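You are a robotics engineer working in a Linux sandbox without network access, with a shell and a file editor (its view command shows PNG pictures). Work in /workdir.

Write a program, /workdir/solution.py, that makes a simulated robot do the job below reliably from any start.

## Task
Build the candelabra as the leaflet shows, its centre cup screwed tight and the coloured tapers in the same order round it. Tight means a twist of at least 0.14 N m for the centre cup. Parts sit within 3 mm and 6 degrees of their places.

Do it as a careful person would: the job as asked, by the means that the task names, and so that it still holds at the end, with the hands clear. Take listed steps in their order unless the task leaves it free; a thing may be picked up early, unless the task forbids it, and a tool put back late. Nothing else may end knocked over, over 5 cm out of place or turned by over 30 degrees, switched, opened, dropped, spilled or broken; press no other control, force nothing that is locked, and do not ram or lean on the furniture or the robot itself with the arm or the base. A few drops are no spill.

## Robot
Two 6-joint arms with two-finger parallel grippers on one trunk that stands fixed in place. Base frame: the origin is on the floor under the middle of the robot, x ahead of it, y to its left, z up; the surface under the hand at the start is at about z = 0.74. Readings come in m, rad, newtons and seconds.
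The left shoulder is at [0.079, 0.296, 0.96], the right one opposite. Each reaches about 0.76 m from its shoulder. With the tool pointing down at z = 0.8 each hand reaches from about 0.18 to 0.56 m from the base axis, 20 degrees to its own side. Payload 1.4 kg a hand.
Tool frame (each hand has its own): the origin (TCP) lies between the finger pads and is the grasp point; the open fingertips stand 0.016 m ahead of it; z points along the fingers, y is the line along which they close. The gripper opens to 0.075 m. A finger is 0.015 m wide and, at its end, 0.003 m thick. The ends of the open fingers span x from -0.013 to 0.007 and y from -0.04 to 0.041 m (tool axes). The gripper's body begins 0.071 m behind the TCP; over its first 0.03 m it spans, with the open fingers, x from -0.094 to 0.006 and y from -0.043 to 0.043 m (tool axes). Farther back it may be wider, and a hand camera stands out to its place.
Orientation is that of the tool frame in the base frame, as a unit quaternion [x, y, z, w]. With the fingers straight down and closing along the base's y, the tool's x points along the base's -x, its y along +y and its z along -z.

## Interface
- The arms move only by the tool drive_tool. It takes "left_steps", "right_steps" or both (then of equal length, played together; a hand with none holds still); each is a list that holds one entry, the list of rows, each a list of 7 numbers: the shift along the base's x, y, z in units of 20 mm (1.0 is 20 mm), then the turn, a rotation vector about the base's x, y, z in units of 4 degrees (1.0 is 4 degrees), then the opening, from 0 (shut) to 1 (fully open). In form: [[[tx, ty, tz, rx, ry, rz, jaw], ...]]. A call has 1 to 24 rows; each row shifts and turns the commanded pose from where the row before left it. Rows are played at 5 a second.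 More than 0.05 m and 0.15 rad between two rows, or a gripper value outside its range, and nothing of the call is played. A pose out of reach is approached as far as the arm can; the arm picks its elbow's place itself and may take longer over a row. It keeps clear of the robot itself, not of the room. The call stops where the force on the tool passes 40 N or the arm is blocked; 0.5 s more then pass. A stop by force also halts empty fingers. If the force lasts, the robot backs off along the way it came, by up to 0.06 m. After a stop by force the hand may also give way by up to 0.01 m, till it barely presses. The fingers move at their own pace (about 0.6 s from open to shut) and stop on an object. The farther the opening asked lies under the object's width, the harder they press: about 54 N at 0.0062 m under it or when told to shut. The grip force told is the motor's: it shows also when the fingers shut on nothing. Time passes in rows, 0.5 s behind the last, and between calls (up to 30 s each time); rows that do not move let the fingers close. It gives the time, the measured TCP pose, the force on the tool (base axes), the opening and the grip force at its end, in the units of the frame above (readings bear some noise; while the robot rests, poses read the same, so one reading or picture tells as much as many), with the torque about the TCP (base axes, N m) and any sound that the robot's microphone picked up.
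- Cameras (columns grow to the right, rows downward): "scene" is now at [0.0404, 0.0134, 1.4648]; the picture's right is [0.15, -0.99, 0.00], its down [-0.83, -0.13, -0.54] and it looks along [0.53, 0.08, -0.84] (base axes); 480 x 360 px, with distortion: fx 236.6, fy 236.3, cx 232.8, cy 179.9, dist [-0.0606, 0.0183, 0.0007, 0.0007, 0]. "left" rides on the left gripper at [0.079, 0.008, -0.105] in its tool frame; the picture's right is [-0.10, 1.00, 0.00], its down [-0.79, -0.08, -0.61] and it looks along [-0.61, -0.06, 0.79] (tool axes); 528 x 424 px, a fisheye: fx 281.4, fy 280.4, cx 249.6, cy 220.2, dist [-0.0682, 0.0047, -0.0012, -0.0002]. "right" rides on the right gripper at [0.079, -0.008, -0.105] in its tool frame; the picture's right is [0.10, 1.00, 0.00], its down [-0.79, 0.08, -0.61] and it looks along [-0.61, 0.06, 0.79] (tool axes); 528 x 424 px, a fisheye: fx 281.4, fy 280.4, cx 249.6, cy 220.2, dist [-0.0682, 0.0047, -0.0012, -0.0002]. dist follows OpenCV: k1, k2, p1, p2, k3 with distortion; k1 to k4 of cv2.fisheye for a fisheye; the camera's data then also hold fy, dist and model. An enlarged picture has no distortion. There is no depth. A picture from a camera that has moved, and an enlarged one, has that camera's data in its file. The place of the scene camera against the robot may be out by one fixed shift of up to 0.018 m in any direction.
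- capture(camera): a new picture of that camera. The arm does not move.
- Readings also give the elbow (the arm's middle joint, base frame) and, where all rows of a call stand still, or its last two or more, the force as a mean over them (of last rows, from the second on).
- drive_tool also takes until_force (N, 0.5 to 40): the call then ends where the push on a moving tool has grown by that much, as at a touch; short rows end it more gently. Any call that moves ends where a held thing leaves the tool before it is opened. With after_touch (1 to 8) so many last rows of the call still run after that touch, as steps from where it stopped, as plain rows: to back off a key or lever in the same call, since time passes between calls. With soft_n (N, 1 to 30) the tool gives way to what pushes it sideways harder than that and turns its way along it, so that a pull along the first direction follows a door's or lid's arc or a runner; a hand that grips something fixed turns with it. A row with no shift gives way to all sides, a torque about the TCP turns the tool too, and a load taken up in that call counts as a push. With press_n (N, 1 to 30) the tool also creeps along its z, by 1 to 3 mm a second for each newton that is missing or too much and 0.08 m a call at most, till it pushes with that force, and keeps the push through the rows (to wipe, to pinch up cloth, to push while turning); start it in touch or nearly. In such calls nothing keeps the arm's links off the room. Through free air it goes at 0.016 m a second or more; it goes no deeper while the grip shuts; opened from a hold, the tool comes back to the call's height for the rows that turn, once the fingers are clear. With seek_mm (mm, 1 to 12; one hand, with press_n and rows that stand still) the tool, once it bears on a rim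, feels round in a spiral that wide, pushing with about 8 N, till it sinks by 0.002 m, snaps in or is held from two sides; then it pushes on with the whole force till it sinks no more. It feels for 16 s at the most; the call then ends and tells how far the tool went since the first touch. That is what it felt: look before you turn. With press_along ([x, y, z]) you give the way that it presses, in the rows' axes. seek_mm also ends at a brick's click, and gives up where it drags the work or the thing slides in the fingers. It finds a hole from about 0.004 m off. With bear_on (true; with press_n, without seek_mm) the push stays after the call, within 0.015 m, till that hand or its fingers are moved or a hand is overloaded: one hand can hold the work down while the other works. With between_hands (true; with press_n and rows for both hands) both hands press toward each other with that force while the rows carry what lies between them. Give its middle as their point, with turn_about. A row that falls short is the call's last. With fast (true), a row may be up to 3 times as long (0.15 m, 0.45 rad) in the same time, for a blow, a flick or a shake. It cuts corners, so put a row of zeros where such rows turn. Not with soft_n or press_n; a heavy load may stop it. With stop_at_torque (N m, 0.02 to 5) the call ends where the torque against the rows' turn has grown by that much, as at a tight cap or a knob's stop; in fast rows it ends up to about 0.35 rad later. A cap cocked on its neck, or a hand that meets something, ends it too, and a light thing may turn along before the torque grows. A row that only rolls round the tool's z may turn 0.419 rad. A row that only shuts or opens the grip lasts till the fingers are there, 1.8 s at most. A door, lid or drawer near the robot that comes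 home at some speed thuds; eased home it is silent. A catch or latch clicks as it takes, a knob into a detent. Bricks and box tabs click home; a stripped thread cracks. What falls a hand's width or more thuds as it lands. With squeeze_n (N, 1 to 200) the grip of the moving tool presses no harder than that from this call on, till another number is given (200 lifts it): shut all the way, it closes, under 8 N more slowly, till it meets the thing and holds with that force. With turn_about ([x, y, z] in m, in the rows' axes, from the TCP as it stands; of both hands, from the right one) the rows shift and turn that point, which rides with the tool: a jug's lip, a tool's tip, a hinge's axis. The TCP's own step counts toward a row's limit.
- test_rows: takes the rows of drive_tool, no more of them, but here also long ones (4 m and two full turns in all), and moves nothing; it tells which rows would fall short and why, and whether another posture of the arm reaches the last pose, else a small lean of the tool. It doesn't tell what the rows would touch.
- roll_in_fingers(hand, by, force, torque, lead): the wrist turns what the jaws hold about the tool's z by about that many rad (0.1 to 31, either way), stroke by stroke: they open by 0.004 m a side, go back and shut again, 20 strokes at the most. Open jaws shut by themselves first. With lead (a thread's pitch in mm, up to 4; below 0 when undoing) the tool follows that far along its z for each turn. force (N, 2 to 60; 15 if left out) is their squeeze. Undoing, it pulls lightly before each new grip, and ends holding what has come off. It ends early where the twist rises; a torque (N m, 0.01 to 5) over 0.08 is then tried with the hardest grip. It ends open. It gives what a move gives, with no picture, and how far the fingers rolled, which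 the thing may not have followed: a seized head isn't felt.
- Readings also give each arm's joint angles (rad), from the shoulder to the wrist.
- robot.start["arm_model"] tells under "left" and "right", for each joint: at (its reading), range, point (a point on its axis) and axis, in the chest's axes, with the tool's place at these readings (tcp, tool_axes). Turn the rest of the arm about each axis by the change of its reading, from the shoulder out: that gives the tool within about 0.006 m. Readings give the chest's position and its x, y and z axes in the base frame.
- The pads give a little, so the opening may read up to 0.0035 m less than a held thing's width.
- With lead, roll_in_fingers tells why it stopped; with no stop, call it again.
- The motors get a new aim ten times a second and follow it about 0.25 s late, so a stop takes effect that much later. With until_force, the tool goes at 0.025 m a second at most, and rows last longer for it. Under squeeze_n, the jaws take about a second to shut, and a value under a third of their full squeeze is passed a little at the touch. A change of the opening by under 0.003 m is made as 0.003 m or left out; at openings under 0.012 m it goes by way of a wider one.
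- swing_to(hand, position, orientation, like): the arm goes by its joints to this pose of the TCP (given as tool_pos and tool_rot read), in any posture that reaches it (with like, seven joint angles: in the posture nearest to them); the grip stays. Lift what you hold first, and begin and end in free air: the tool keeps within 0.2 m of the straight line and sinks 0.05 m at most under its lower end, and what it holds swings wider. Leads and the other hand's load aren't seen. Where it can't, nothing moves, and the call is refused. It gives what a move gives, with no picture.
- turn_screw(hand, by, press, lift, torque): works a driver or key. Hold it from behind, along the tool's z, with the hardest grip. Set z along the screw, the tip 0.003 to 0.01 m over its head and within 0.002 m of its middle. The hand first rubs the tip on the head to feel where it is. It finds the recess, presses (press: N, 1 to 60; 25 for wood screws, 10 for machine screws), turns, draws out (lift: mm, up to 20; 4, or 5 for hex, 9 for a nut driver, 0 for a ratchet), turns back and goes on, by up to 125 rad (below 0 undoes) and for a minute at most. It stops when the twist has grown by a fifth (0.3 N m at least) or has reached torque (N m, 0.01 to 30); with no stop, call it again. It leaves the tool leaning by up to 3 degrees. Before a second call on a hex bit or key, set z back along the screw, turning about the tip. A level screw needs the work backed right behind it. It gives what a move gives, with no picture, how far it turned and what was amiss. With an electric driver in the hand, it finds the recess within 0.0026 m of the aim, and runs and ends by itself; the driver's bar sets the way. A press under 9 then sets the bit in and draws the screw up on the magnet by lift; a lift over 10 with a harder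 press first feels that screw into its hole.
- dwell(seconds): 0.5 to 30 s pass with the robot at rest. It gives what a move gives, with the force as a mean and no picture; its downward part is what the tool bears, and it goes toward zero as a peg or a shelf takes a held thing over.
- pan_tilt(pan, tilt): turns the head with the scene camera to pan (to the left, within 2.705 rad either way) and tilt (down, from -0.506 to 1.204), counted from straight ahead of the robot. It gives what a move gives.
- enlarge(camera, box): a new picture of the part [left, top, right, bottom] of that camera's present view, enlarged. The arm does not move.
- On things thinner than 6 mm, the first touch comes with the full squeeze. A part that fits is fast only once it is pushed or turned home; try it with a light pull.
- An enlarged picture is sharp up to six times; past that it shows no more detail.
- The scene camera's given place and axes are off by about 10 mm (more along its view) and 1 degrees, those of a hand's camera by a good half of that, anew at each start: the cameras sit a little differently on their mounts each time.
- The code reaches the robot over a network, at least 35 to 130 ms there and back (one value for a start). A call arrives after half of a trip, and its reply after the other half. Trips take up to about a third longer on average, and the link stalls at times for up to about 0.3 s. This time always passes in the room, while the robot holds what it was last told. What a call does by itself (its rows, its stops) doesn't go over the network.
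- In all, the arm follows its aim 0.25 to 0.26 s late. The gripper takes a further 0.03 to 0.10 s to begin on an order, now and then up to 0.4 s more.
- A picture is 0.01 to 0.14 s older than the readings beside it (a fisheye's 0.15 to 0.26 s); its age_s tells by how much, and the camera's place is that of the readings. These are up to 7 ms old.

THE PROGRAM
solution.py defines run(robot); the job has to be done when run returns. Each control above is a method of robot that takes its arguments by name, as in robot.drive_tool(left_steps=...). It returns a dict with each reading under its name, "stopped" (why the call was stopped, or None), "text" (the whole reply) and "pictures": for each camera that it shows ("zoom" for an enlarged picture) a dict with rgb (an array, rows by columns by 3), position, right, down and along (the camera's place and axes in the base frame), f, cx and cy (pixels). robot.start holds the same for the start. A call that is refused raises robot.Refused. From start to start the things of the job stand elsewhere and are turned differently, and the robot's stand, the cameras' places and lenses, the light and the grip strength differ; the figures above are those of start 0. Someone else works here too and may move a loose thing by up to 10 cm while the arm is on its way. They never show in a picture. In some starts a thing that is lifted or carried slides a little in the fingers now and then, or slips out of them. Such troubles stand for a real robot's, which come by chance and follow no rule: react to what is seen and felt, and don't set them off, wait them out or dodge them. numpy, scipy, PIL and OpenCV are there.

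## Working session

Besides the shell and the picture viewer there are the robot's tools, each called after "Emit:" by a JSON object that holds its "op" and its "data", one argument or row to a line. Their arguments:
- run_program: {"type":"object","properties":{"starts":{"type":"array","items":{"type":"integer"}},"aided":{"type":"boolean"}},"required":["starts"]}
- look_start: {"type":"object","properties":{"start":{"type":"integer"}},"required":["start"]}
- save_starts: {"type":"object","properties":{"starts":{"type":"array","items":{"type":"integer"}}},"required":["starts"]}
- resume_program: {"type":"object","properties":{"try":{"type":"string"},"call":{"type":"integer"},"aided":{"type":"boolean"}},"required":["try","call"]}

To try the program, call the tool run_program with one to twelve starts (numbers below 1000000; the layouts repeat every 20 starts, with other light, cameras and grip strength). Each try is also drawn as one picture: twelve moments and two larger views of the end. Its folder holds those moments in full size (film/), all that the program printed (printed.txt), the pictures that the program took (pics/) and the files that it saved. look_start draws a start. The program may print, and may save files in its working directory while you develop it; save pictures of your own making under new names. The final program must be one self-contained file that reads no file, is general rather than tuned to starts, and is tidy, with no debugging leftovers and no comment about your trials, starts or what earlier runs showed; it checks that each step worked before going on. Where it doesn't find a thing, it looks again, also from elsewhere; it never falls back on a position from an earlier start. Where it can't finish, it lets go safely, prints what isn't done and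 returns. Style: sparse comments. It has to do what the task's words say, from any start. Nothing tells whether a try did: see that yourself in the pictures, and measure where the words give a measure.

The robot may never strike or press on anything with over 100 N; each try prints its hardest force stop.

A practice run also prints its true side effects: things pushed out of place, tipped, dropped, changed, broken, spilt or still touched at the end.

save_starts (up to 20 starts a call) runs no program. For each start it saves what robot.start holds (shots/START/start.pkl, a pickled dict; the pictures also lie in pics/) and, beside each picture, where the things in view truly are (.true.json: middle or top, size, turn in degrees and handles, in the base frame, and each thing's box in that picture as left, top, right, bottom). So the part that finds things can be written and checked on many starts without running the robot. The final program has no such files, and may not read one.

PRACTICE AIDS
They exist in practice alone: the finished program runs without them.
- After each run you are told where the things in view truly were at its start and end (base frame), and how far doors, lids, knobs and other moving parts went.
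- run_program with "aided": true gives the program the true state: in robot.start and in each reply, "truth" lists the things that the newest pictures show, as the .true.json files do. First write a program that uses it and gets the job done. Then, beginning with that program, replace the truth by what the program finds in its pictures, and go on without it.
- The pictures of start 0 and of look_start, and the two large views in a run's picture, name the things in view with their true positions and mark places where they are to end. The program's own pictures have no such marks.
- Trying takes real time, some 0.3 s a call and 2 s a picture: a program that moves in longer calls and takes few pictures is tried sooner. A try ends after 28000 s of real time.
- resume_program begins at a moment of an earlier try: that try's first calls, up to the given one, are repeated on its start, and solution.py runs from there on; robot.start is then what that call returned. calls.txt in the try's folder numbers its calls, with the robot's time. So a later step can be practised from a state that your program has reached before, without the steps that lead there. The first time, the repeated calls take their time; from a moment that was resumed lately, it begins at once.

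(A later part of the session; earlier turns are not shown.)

View /workdir/tmp/m0.png

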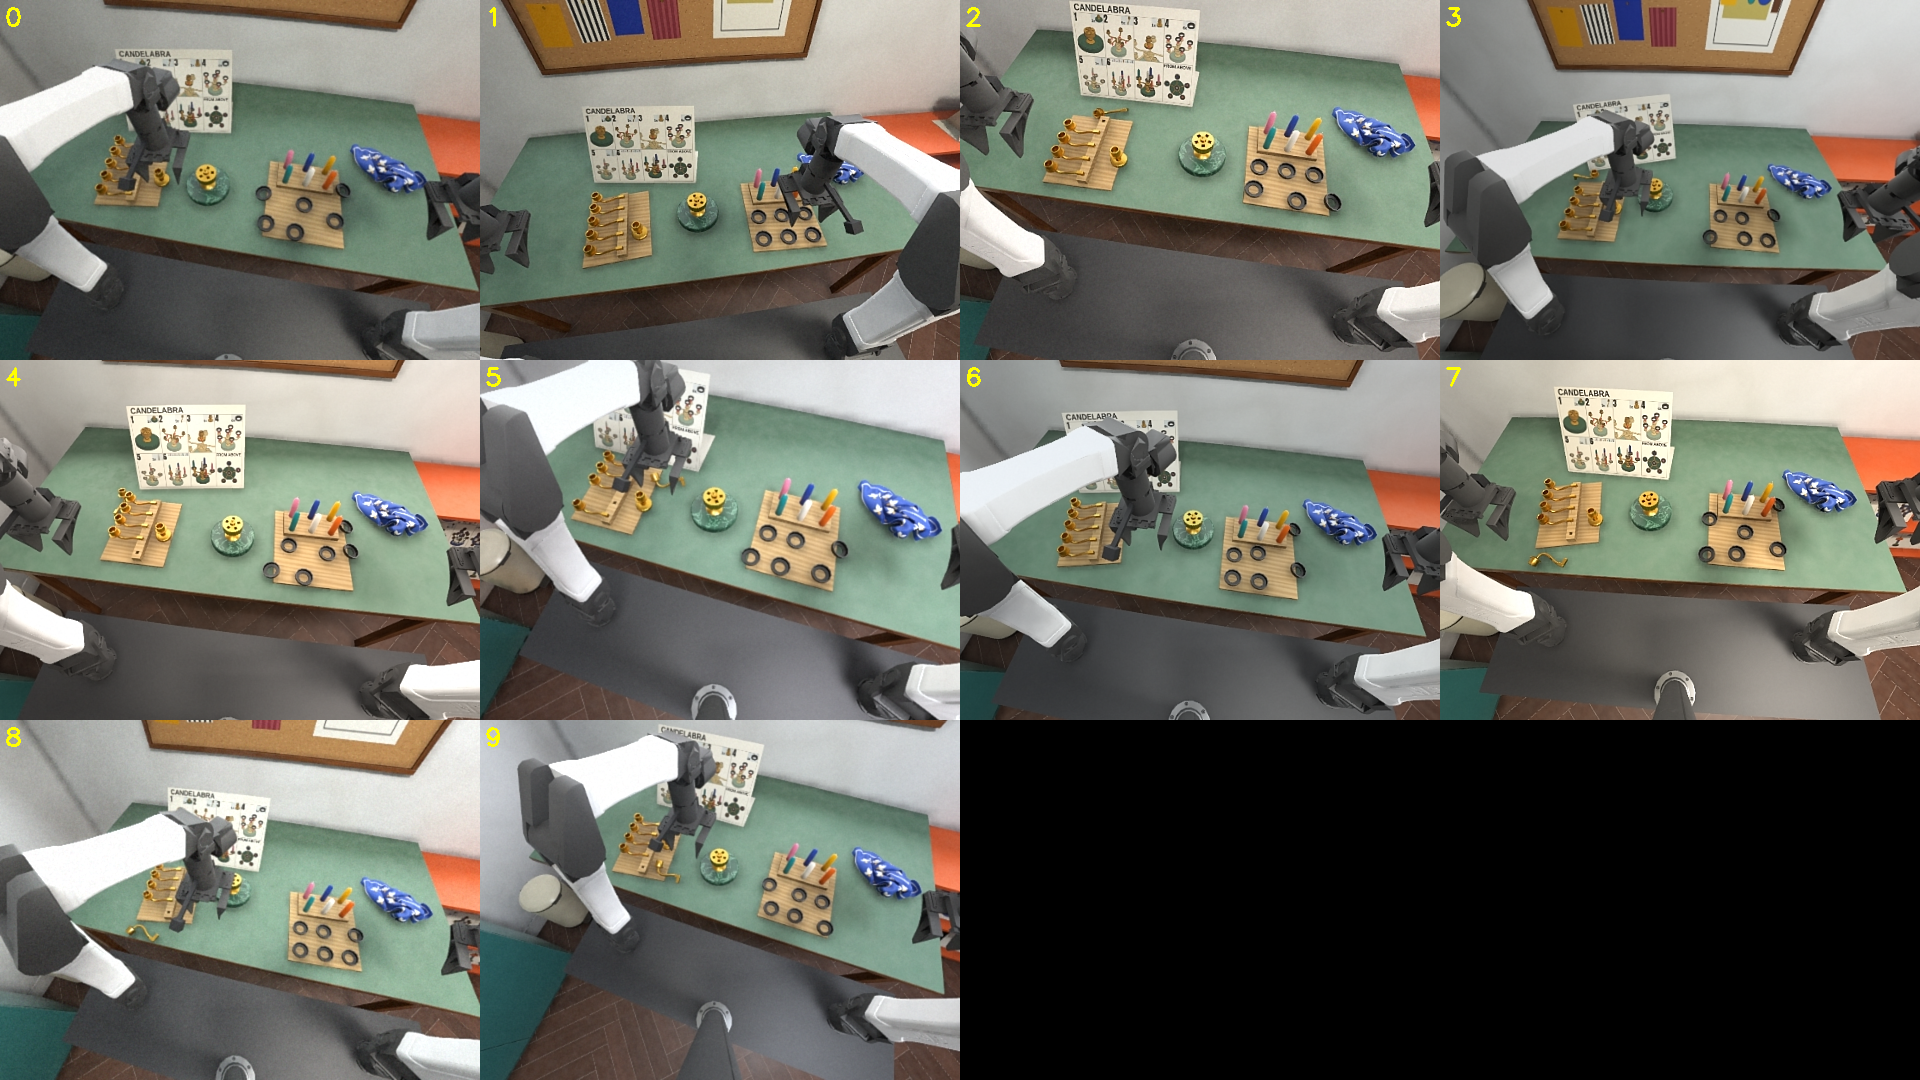

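View /workdir/tmp/m1.png

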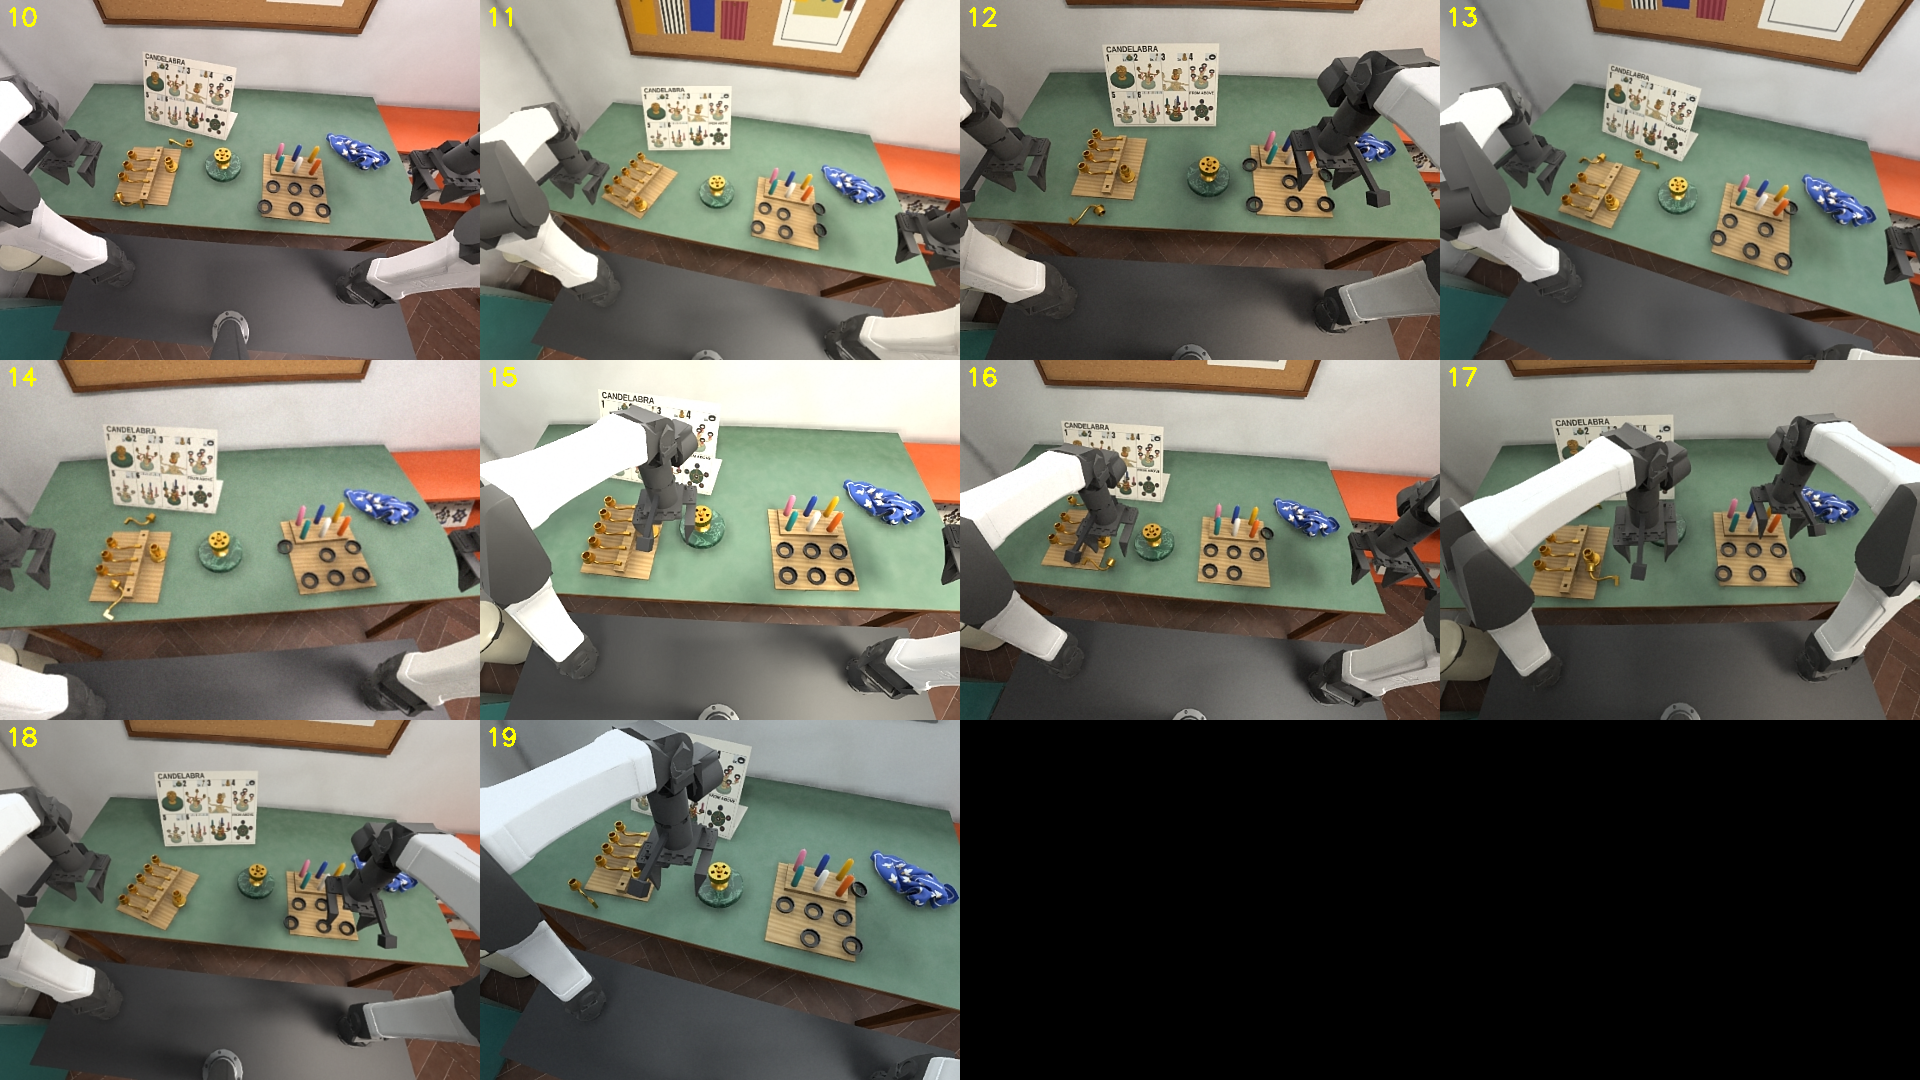

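```bash
cd /workdir; cat > solution.py <<'E'
import numpy as np, cv2, pickle
def run(robot):
    print(robot.start.get('truth'))
    def z(name, box, cam='scene'):
        r = robot.enlarge(camera=cam, box=box)
        print(name, r['text'], {k:(v.shape if k=='rgb' else v) for k,v in r['pictures']['zoom'].items()})
    z('leaf', [105,0,245,105])
    z('l1', [108,10,178,62])
    z('l2', [172,12,242,64])
    z('l3', [112,52,182,104])
    z('l4', [172,56,242,108])
    z('foot', [205,120,285,180])
    z('rack', [75,100,195,190])
    z('board', [265,105,405,215])
E
```

```text
(no output)
```

Emit:
{"op": "run_program", "data": {
  "starts": [2],
  "aided": true
}}

```text
start 2: the program ran to its end; ended at 0 s after 8 calls; force stops 0; side effects: none; picture: runs/003_start2/film.png
truly, at the start (base frame, m): candelabra foot middle [0.497, 0.048, 0.794], turned 27.0 degrees; candelabra arm middle [0.366, 0.442, 0.78], turned 90.0 degrees; candelabra arm middle [0.417, 0.443, 0.78], turned 90.0 degrees; candelabra arm middle [0.47, 0.443, 0.78], turned 90.0 degrees; candelabra arm middle [0.521, 0.443, 0.78], turned 90.0 degrees; candelabra arm middle [0.626, 0.385, 0.759], turned 100.0 degrees; drip dish middle [0.398, -0.119, 0.754], turned 98.0 degrees; blue taper middle [0.61, -0.22, 0.807], turned -91.0 degrees; drip dish middle [0.377, -0.244, 0.754], turned -50.0 degrees; teal taper middle [0.551, -0.151, 0.807], turned -91.0 degrees; drip dish middle [0.389, -0.35, 0.752], turned 20.0 degrees; yellow taper middle [0.608, -0.288, 0.807], turned -91.0 degrees; drip dish middle [0.477, -0.132, 0.754], turned -91.0 degrees; orange taper middle [0.548, -0.287, 0.807], turned -91.0 degrees; drip dish middle [0.475, -0.217, 0.754], turned -91.0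 degrees; pink taper middle [0.611, -0.152, 0.807], turned -91.0 degrees
truly, at the end (base frame, m): candelabra foot middle [0.497, 0.048, 0.794], turned 27.0 degrees; candelabra arm middle [0.366, 0.442, 0.78], turned 90.0 degrees; candelabra arm middle [0.417, 0.443, 0.78], turned 90.0 degrees; candelabra arm middle [0.47, 0.443, 0.78], turned 90.0 degrees; candelabra arm middle [0.521, 0.443, 0.78], turned 90.0 degrees; candelabra arm middle [0.626, 0.385, 0.759], turned 100.0 degrees; drip dish middle [0.398, -0.119, 0.754], turned 98.0 degrees; blue taper middle [0.61, -0.22, 0.807], turned -91.0 degrees; drip dish middle [0.377, -0.244, 0.754], turned -50.0 degrees; teal taper middle [0.551, -0.151, 0.807], turned -91.0 degrees; drip dish middle [0.389, -0.35, 0.752], turned 20.0 degrees; yellow taper middle [0.608, -0.288, 0.807], turned -91.0 degrees; drip dish middle [0.477, -0.132, 0.754], turned -91.0 degrees; orange taper middle [0.548, -0.287, 0.807], turned -91.0 degrees; drip dish middle [0.475, -0.217, 0.754], turned -91.0 degrees; pink taper middle [0.611, -0.152, 0.807], turned -91.0 degrees
0, 'tilt': 0, 'foot_top_z': [0.749, 0.865]}]
leaf 3.20 times; it has an f, cx and cy of its own {'position': array([0.0322, 0.0112, 1.4574]), 'right': array([ 0.1428, -0.9898,  0.    ]), 'down': array([-0.8777, -0.1266, -0.4622]), 'along': array([ 0.4575,  0.066 , -0.8868]), 'f': 847.4, 'cx': 433.0, 'cy': 599.9, 'age_s': 0.041, 'rgb': (358, 480, 3)}
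l1 6.36 times; it has an f, cx and cy of its own {'position': array([0.0322, 0.0112, 1.4574]), 'right': array([ 0.1427, -0.9898,  0.    ]), 'down': array([-0.8777, -0.1265, -0.4622]), 'along': array([ 0.4575,  0.066 , -0.8868]), 'f': 1680.6, 'cx': 828.2, 'cy': 1120.3, 'age_s': 0.048, 'rgb': (358, 480, 3)}
l2 6.49 times; it has an f, cx and cy of its own {'position': array([0.0322, 0.0113, 1.4574]), 'right': array([ 0.1427, -0.9898,  0.    ]), 'down': array([-0.8777, -0.1265, -0.4622]), 'along': array([ 0.4575,  0.066 , -0.8868]), 'f': 1714.9, 'cx': 412.4, 'cy': 1120.1, 'age_s': 0.021, 'rgb': (358, 480, 3)}
l3 6.53 times; it has an f, cx and cy of its own {'position': array([0.0322, 0.0113, 1.4574]), 'right': array([ 0.1427, -0.9898,  0.    ]), 'down': array([-0.8777, -0.1265, -0.4622]), 'along': array([ 0.4575,  0.066 , -0.8868]), 'f': 1725.7, 'cx': 811.7, 'cy': 858.2, 'age_s': 0.037, 'rgb': (358, 480, 3)}
l4 6.65 times; it has an f, cx and cy of its own {'position': array([0.0322, 0.0112, 1.4574]), 'right': array([ 0.1427, -0.9898,  0.    ]), 'down': array([-0.8777, -0.1265, -0.4622]), 'along': array([ 0.4575,  0.066 , -0.8868]), 'f': 1759.0, 'cx': 414.8, 'cy': 839.7, 'age_s': 0.03, 'rgb': (358, 480, 3)}
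foot 5.94 times; it has an f, cx and cy of its own {'position': array([0.0322, 0.0113, 1.4574]), 'right': array([ 0.1427, -0.9898,  0.    ]), 'down': array([-0.8777, -0.1265, -0.4622]), 'along': array([ 0.4575,  0.066 , -0.8868]), 'f': 1569.5, 'cx': 167.0, 'cy': 357.8, 'age_s': 0.047, 'rgb': (358, 480, 3)}
rack 3.86 times; it has an f, cx and cy of its own {'position': array([0.0322, 0.0113, 1.4574]), 'right': array([ 0.1427, -0.9898,  0.    ]), 'down': array([-0.8777, -0.1266, -0.4622]), 'along': array([ 0.4575,  0.066 , -0.8868]), 'f': 1021.7, 'cx': 626.1, 'cy': 318.2, 'age_s': 0.03, 'rgb': (358, 480, 3)}
board 3.17 times; it has an f, cx and cy of its own {'position': array([0.0322, 0.0113, 1.4574]), 'right': array([ 0.1427, -0.9898,  0.    ]), 'down': array([-0.8777, -0.1266, -0.4622]), 'along': array([ 0.4575,  0.066 , -0.8868]), 'f': 838.3, 'cx': -91.5, 'cy': 244.5, 'age_s': 0.046, 'rgb': (358, 480, 3)}
```

```bash
cd /workdir; ls -R runs/003_start2; cat runs/003_start2/printed.txt | head -c 1500; cat runs/003_start2/calls.txt
cat > tmp/mont.py <<'E'
import sys, cv2, numpy as np
def mont(files, out, cols=2, scale=1.0, labels=True):
    ims=[]
    for f in files:
        im=cv2.imread(f) if isinstance(f,str) else f
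        if scale!=1: im=cv2.resize(im,None,fx=scale,fy=scale,interpolation=cv2.INTER_CUBIC if scale>1 else cv2.INTER_AREA)
        im=im.copy()
        if labels and isinstance(f,str): cv2.putText(im,f.split('/')[-1][:-4],(4,16),0,0.5,(0,255,255),1)
        ims.append(im)
    h=max(i.shape[0] for i in ims); w=max(i.shape[1] for i in ims)
    rows=(len(ims)+cols-1)//cols
    M=np.zeros((rows*h,cols*w,3),np.uint8)
    for k,i in enumerate(ims):
        M[k//cols*h:k//cols*h+i.shape[0],k%cols*w:k%cols*w+i.shape[1]]=i
    cv2.imwrite(out,M)
if __name__=='__main__':
    mont(sys.argv[4:],sys.argv[1],int(sys.argv[2]),float(sys.argv[3]))
E
cd runs/003_start2/pics; python3 /workdir/tmp/mont.py /workdir/tmp/a.png 2 2 $(ls *zoom.png | sed -n 2,5p);  python3 /workdir/tmp/mont.py /workdir/tmp/b.png 2 2 $(ls *zoom.png | sed -n '1p;6,8p')
```

```text
runs/003_start2:
calls.txt
film
film.png
pics
printed.txt
solution.py

runs/003_start2/film:
00_0s.png
01_0s.png
02_0s.png
03_0s.png
04_0s.png
05_0s.png
06_0s.png
07_0s.png
08_0s.png
09_0s.png
10_0s.png
11_0s.png

runs/003_start2/pics:
000_left.json
000_left.png
000_right.json
000_right.png
000_scene.json
000_scene.png
001_zoom.json
001_zoom.png
002_zoom.json
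002_zoom.png
003_zoom.json
003_zoom.png
004_zoom.json
004_zoom.png
005_zoom.json
005_zoom.png
006_zoom.json
006_zoom.png
007_zoom.json
007_zoom.png
008_zoom.json
008_zoom.png
[{'name': 'candelabra foot', 'centre': [0.497, 0.048, 0.794], 'size': [0.15, 0.15, 0.108], 'yaw': 27.0, 'tilt': 0, 'foot_top_z': [0.74, 0.848]}, {'name': 'candelabra arm', 'centre': [0.366, 0.442, 0.78], 'size': [0.112, 0.037, 0.066], 'yaw': 90.0, 'tilt': 3, 'foot_top_z': [0.745, 0.816]}, {'name': 'candelabra arm', 'centre': [0.417, 0.443, 0.78], 'size': [0.112, 0.037, 0.066], 'yaw': 90.0, 'tilt': 3, 'foot_top_z': [0.745, 0.816]}, {'name': 'candelabra arm', 'centre': [0.47, 0.443, 0.78], 'size': [0.112, 0.037, 0.066], 'yaw': 90.0, 'tilt': 3, 'foot_top_z': [0.745, 0.816]}, {'name': 'candelabra arm', 'centre': [0.521, 0.443, 0.78], 'size': [0.112, 0.037, 0.066], 'yaw': 90.0, 'tilt': 3, 'foot_top_z': [0.745, 0.816]}, {'name': 'candelabra arm', 'centre': [0.626, 0.385, 0.759], 'size': [0.112, 0.037, 0.066], 'yaw': 100.0, 'tilt': 44, 'foot_top_z': [0.715, 0.804]}, {'name': 'drip dish', 'centre': [0.398, -0.119, 0.754], 'size': [0.056, 0.056, 0.013], 'yaw': 98.0, 'tilt': 0, 'foot_top_z': [0.748, 0.761]}, {'name': 'blue taper', 'centre': [0.61, -0.22, 0.807], 'size': [0.021, 0.021, 0.116], 'yaw': -91.0, 'tilt': 0, 'foot_top_z': [0.749, 0.865]}, {'name': 'drip dish', 'centre': [0.377, -0.244, 0.754], 'size': [0.056, 0.056, 0.013], 'yaw': -50.0, 'tilt': 0, 'foot_top_z': [0.748, 0.761]}, {'name': 'teal taper', 'centre': [0.551, -0.151, 0.807], 'size': [0.021, 0.021, 0.116], 'yaw': -91.0, 'tilt': 0, 'foot_top_z': [0.749, 0.865]}, {'name': 'drip dish', 'centre': [0.389, -0.35, 0.752], 's1 0.1 s enlarge
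2 0.1 s enlarge
3 0.1 s enlarge
4 0.2 s enlarge
5 0.3 s enlarge
6 0.3 s enlarge
7 0.4 s enlarge
8 0.4 s enlarge
```

View /workdir/tmp/a.png

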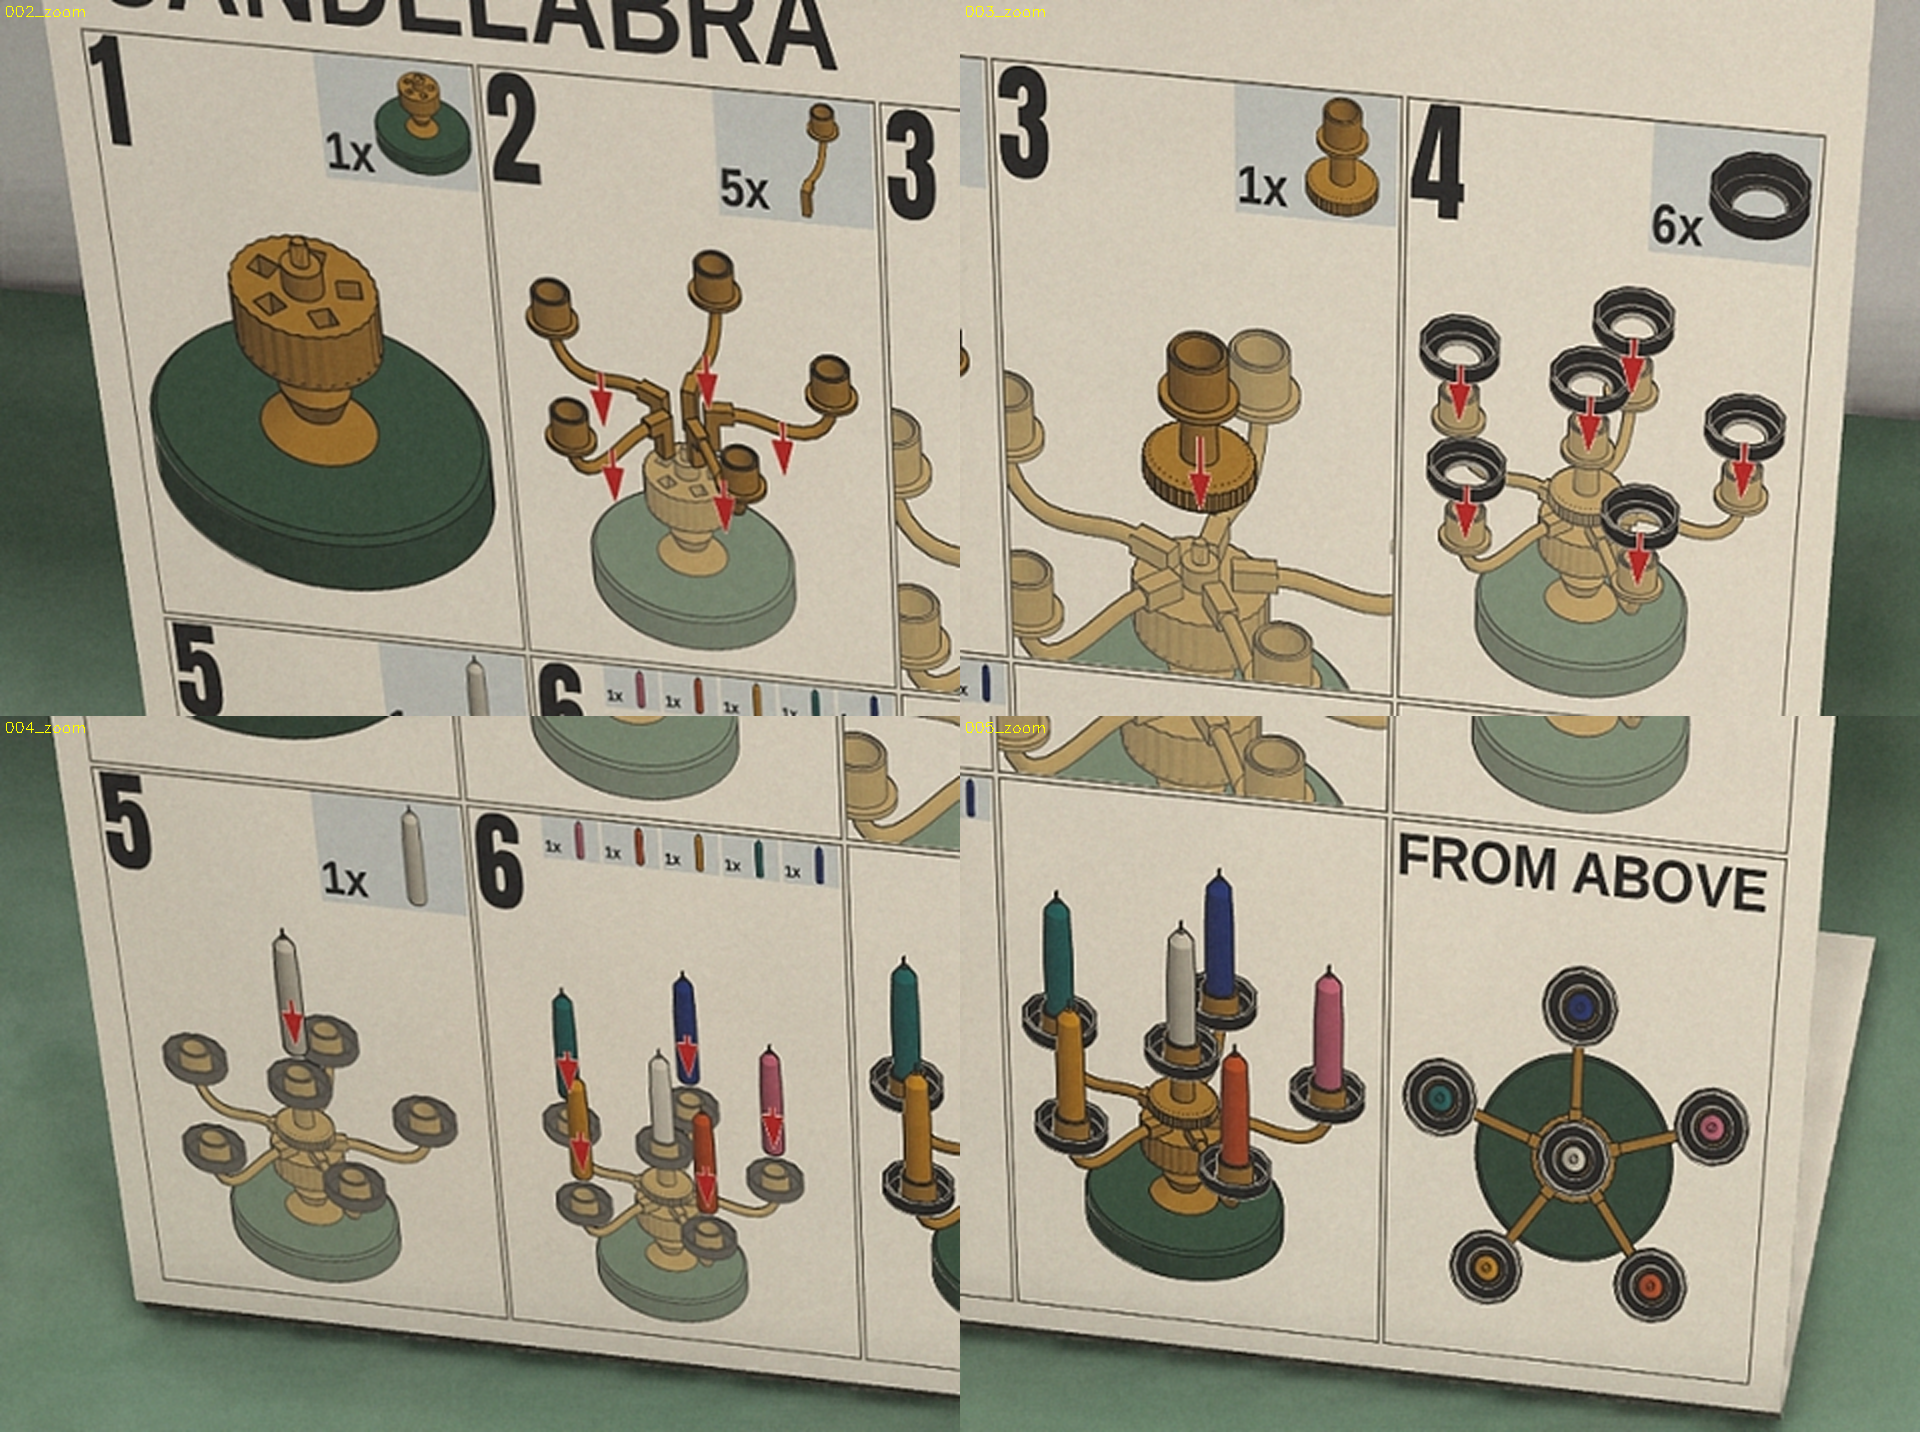

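View /workdir/tmp/b.png

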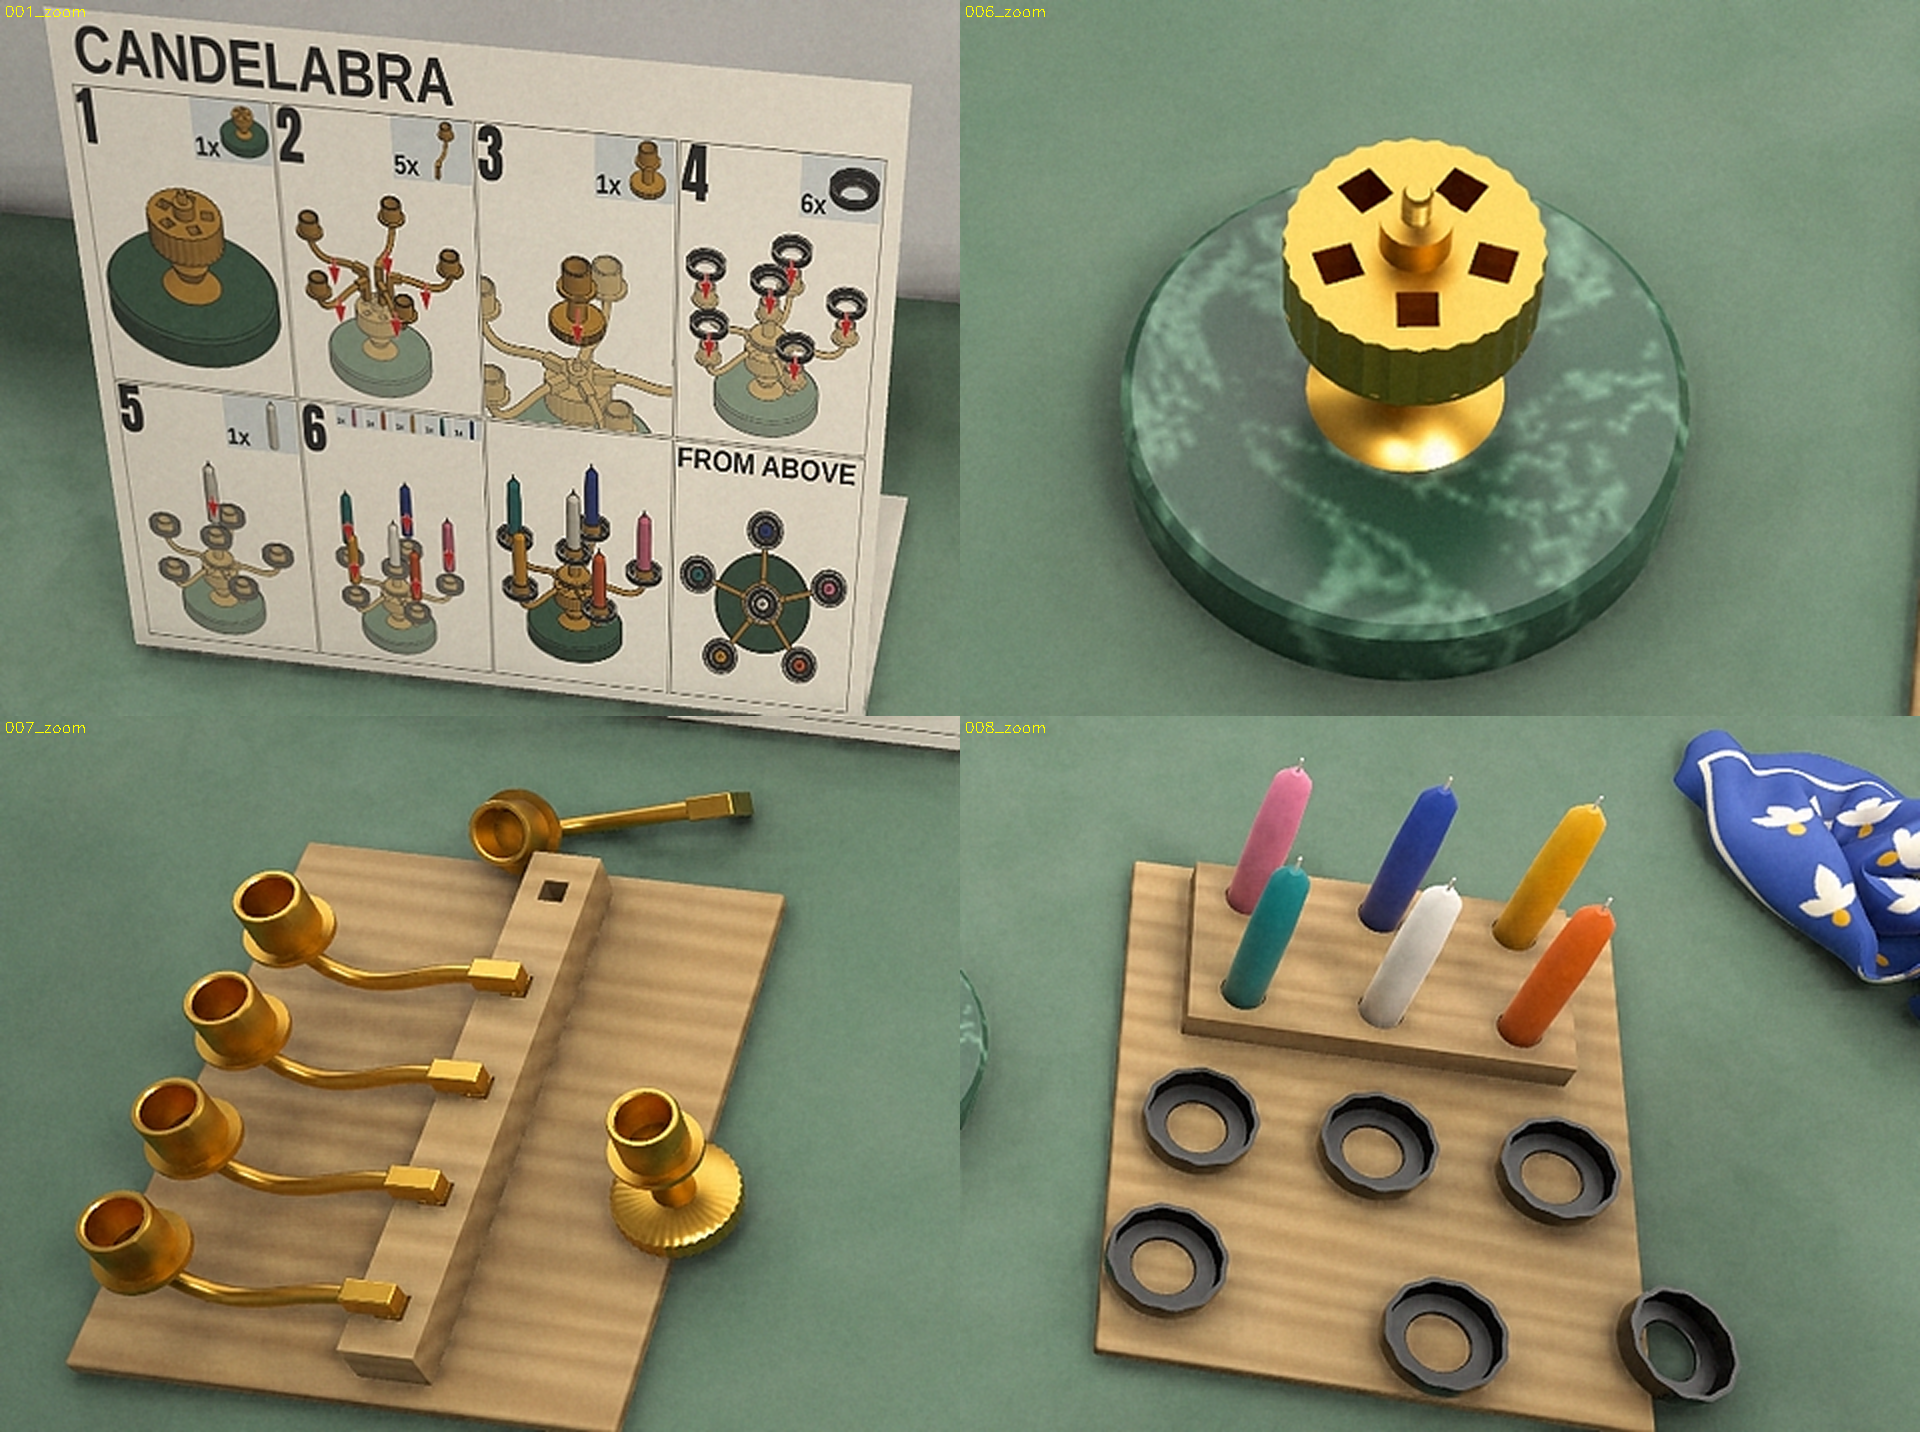

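View /workdir/runs/003_start2/film.png

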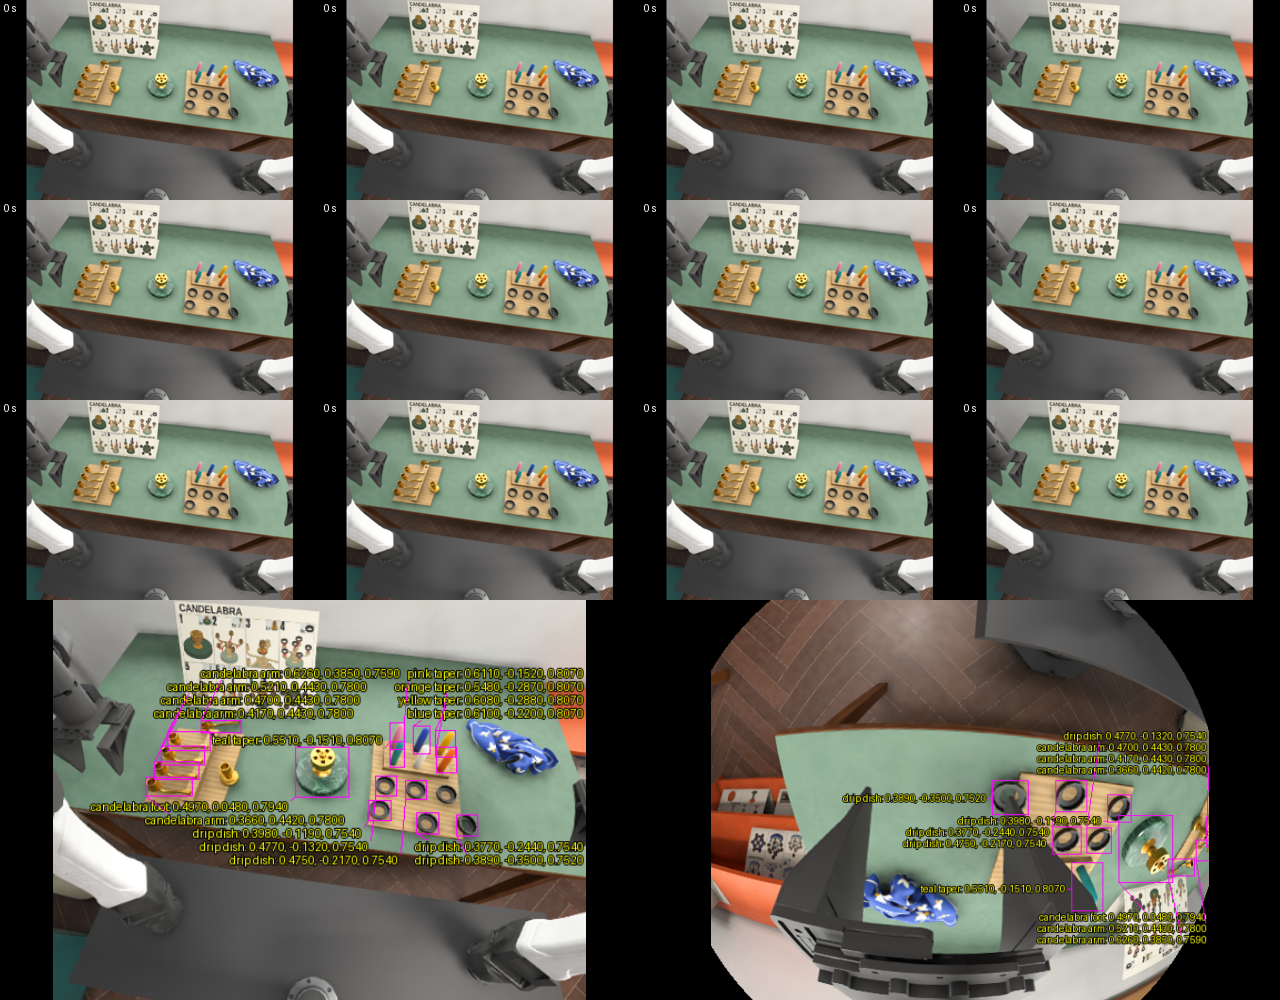

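```bash
cd /workdir; mkdir -p src dev
cat > dev/ex_base.py <<'E'
import numpy as np, cv2, pickle, time, math
from scipy.spatial.transform import Rotation as Rot
np.set_printoptions(precision=4, suppress=True, linewidth=160)
def unit(v):
    v=np.asarray(v,float); return v/np.linalg.norm(v)
def rotv(v): return cv2.Rodrigues(np.asarray(v,float))[0]
def logr(R): return Rot.from_matrix(R).as_rotvec()
def pose(R,p):
    T=np.eye(4); T[:3,:3]=R; T[:3,3]=p; return T
def tool_R(yaw, pitch, roll=0):
    R0=np.array([[-1.,0,0],[0,1,0],[0,0,-1]])
    return rotv([0,0,yaw])@rotv([0,-pitch,0])@R0@rotv([0,0,roll])
class Rig:
    def __init__(s, robot):
        s.r=robot; s.last=dict(robot.start); s.log=[('start',{},robot.start,0)]
        s.jaw={'left':1.,'right':1.}
    def call(s,name,**k):
        t=time.time()
        try: r=getattr(s.r,name)(**k)
        except s.r.Refused as e:
            print('refused',name,e); return None
        s.log.append((name,k,r,time.time()-t))
        if 'left_tool_pos' in r or 'right_tool_pos' in r: s.last.update(r)
        return r
    def T(s,h):
        return pose(Rot.from_quat(s.last[h+'_tool_rot']).as_matrix(), s.last[h+'_tool_pos'])
    def rows(s,h,dp,dr=(0,0,0),n=None,jaw=None,step=0.03,rstep=0.12,still=0,**k):
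        if jaw is not None: s.jaw[h]=jaw
        dp=np.asarray(dp,float); dr=np.asarray(dr,float)
        n=n or max(1,int(math.ceil(max(np.linalg.norm(dp)/step,np.linalg.norm(dr)/rstep))))
        rows=[list(dp/n/0.02)+list(np.degrees(dr)/n/4)+[s.jaw[h]]]*n+[[0]*6+[s.jaw[h]]]*still
        rows=[[float(x) for x in r] for r in rows]
        for i in range(0,len(rows),24):
            r=s.call('drive_tool',**{h+'_steps':[rows[i:i+24]]},**k)
            if r is None or r['stopped']: print('STOP',r and r['stopped']); break
        return r
    def go(s,h,p,R=None,**k):
        T=s.T(h)
        return s.rows(h,np.asarray(p)-T[:3,3], (0,0,0) if R is None else logr(R@T[:3,:3].T),**k)
    def zoom(s,cam,box): return s.call('enlarge',camera=cam,box=[int(round(b)) for b in box])
    def save(s): pickle.dump(s.log,open('log.pkl','wb'))
E
cat dev/ex_base.py > solution.py; cat >> solution.py <<'E'
def run(robot):
    g=Rig(robot); h='left'
    def show(tag):
        T=g.T(h); print(tag, T[:3,3], np.degrees(logr(T[:3,:3]@tool_R(0,0).T)), g.last[h+'_contact_force'], g.last['t'], '%.2f'%g.log[-1][3])
    show('start')
    r=g.rows(h,[0,0,0]); show('zero'); print(r['text']); print(r.keys(), r.get('pictures',{}).keys())
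    for i in range(3): g.rows(h,[0,0,0]); show('zero')
    for i in range(6): g.rows(h,[0.001,0,0]); show('+x1')
    for i in range(6): g.rows(h,[-0.001,0,0]); show('-x1')
    for i in range(5): g.rows(h,[0,0.001,0]); show('+y1')
    for i in range(5): g.rows(h,[0,0,0.001]); show('+z1')
    for i in range(5): g.rows(h,[0,0,-0.001]); show('-z1')
    g.go(h,[0.42,0.30,0.90],tool_R(0,0.3)); show('go .42 .30 .90')
    for i in range(2): g.rows(h,[0,0,0]); show('zero')
    r=g.call('capture',camera='left'); print(r['text'], r.keys())
    g.call('capture',camera='scene')
    g.zoom('scene',[60,40,220,160])
    r=g.call('test_rows',left_steps=[[[10,0,0,0,0,0,1],[5,0,0,0,0,0,1]]]); print(r)
    g.go(h,[0.40,0.12,0.93],tool_R(-0.6,0.5)); show('go .40 .12 .93')
    g.call('capture',camera='left')
    g.zoom('left',[130,100,370,290])
    g.call('capture',camera='scene')
    g.zoom('scene',[130,40,290,160])
    r=g.call('dwell',seconds=1); print(r['text'])
    print([(n,round(t,2)) for n,_,_,t in g.log])
    g.save()
E
```

```text
(no output)
```

Emit:
{"op": "run_program", "data": {
  "starts": [2]
}}

```text
start 2: the program ran to its end; ended at 31 s after 44 calls; force stops 0; side effects: none; picture: runs/004_start2/film.png
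truly, at the start (base frame, m): candelabra foot middle [0.497, 0.048, 0.794], turned 27.0 degrees; candelabra arm middle [0.366, 0.442, 0.78], turned 90.0 degrees; candelabra arm middle [0.417, 0.443, 0.78], turned 90.0 degrees; candelabra arm middle [0.47, 0.443, 0.78], turned 90.0 degrees; candelabra arm middle [0.521, 0.443, 0.78], turned 90.0 degrees; candelabra arm middle [0.626, 0.385, 0.759], turned 100.0 degrees; drip dish middle [0.398, -0.119, 0.754], turned 98.0 degrees; blue taper middle [0.61, -0.22, 0.807], turned -91.0 degrees; drip dish middle [0.377, -0.244, 0.754], turned -50.0 degrees; teal taper middle [0.551, -0.151, 0.807], turned -91.0 degrees; drip dish middle [0.389, -0.35, 0.752], turned 20.0 degrees; yellow taper middle [0.608, -0.288, 0.807], turned -91.0 degrees; drip dish middle [0.477, -0.132, 0.754], turned -91.0 degrees; orange taper middle [0.548, -0.287, 0.807], turned -91.0 degrees; drip dish middle [0.475, -0.217, 0.754], turned -91.0 degrees; pink taper middle [0.611, -0.152, 0.807], turned -91.0 degrees
truly, at the end (base frame, m): candelabra foot middle [0.497, 0.048, 0.794], turned 27.0 degrees; candelabra arm middle [0.366, 0.442, 0.78], turned 90.0 degrees; candelabra arm middle [0.417, 0.443, 0.78], turned 90.0 degrees; candelabra arm middle [0.47, 0.443, 0.78], turned 90.0 degrees; candelabra arm middle [0.521, 0.443, 0.78], turned 90.0 degrees; candelabra arm middle [0.626, 0.385, 0.759], turned 100.0 degrees; drip dish middle [0.398, -0.119, 0.754], turned 98.0 degrees; blue taper middle [0.61, -0.22, 0.807], turned -91.0 degrees; drip dish middle [0.377, -0.244, 0.754], turned -50.0 degrees; teal taper middle [0.551, -0.151, 0.807], turned -91.0 degrees; drip dish middle [0.389, -0.35, 0.752], turned 20.0 degrees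; yellow taper middle [0.608, -0.288, 0.807], turned -91.0 degrees; drip dish middle [0.477, -0.132, 0.754], turned -91.0 degrees; orange taper middle [0.548, -0.287, 0.807], turned -91.0 degrees; drip dish middle [0.475, -0.217, 0.754], turned -91.0 degrees; pink taper middle [0.611, -0.152, 0.807], turned -91.0 degrees
.3009 0.9032] [ -0.5753 -17.6054  -0.3452] [-1.3, 0.0, 0.8] 26.4 0.72
zero [0.42   0.3008 0.9031] [ -0.5754 -17.4921  -0.3452] [-0.4, 0.4, 0.5] 27.2 1.61
taken dict_keys(['stopped', 'text', 'taken', 'pictures'])
{'stopped': None, 'text': "left hand would fall short: row 1, 2 (row 1: the arm can't take that pose from this posture; short by 0.029 m and 0.0 rad; no clear posture reaches the last pose from here)", 'left hand would fall short': "row 1, 2 (row 1: the arm can't take that pose from this posture; short by 0.029 m and 0.0 rad; no clear posture reaches the last pose from here)", 'pictures': {}}
go .40 .12 .93 [0.3971 0.1243 0.9173] [ -7.2712 -26.0357 -32.7205] [-2.0, 0.6, -0.8] 29.3 2.03
t: 31.1
left_tool_pos: [0.3969, 0.1237, 0.9174]
left_tool_rot: [0.281, 0.931, -0.063, 0.222]
left_contact_force: [-1.3, 0.1, -0.7]
left_mean force: [-0.36, -0.08, -0.77]
left_torque: [0.02, -0.02, 0.02]
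left_gripper_width: 0.0749
left_finger_force: 0.0
left_joint angles: [0.475, 0.185, 0.0, 1.895, 0.595, 1.527, -0.101]
left_elbow: [0.121, 0.2691, 1.219]
right_tool_pos: [0.2561, -0.4724, 0.9759]
right_tool_rot: [0.001, 1.0, -0.007, -0.001]
right_contact_force: [0.0, -0.9, -0.8]
right_mean force: [0.2, -0.17, -0.02]
right_torque: [0.02, 0.02, -0.03]
right_gripper_width: 0.0749
right_finger_force: 0.0
right_joint angles: [-0.616, 0.084, 0.0, 1.756, 1.297, 1.585, -0.613]
right_elbow: [0.094, -0.3242, 1.223]
chest position: [-0.0, 0.0, 0.9599]
chest axes: [[1.0, 0.0, 0.0], [0.0, 1.0, 0.0], [0.0, 0.0, 1.0]]
head pan, tilt: [0.143, 1.091]
[('start', 0), ('drive_tool', 0.8), ('drive_tool', 0.91), ('drive_tool', 0.91), ('drive_tool', 0.91), ('drive_tool', 0.98), ('drive_tool', 0.72), ('drive_tool', 0.89), ('drive_tool', 1.66), ('drive_tool', 0.84), ('drive_tool', 0.85), ('drive_tool', 0.75), ('drive_tool', 0.8), ('drive_tool', 0.78), ('drive_tool', 0.78), ('drive_tool', 1.6), ('drive_tool', 0.88), ('drive_tool', 0.86), ('drive_tool', 0.92), ('drive_tool', 0.97), ('drive_tool', 0.82), ('drive_tool', 0.77), ('drive_tool', 1.64), ('drive_tool', 0.88), ('drive_tool', 0.85), ('drive_tool', 0.94), ('drive_tool', 0.86), ('drive_tool', 0.89), ('drive_tool', 0.96), ('drive_tool', 1.76), ('drive_tool', 0.85), ('drive_tool', 0.82), ('drive_tool', 2.33), ('drive_tool', 0.72), ('drive_tool', 1.61), ('capture', 2.17), ('capture', 1.03), ('enlarge', 1.08), ('test_rows', 0.22), ('drive_tool', 2.03), ('capture', 2.32), ('enlarge', 2.16), ('capture', 1.35), ('enlarge', 1.14), ('dwell', 1.71)]
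```

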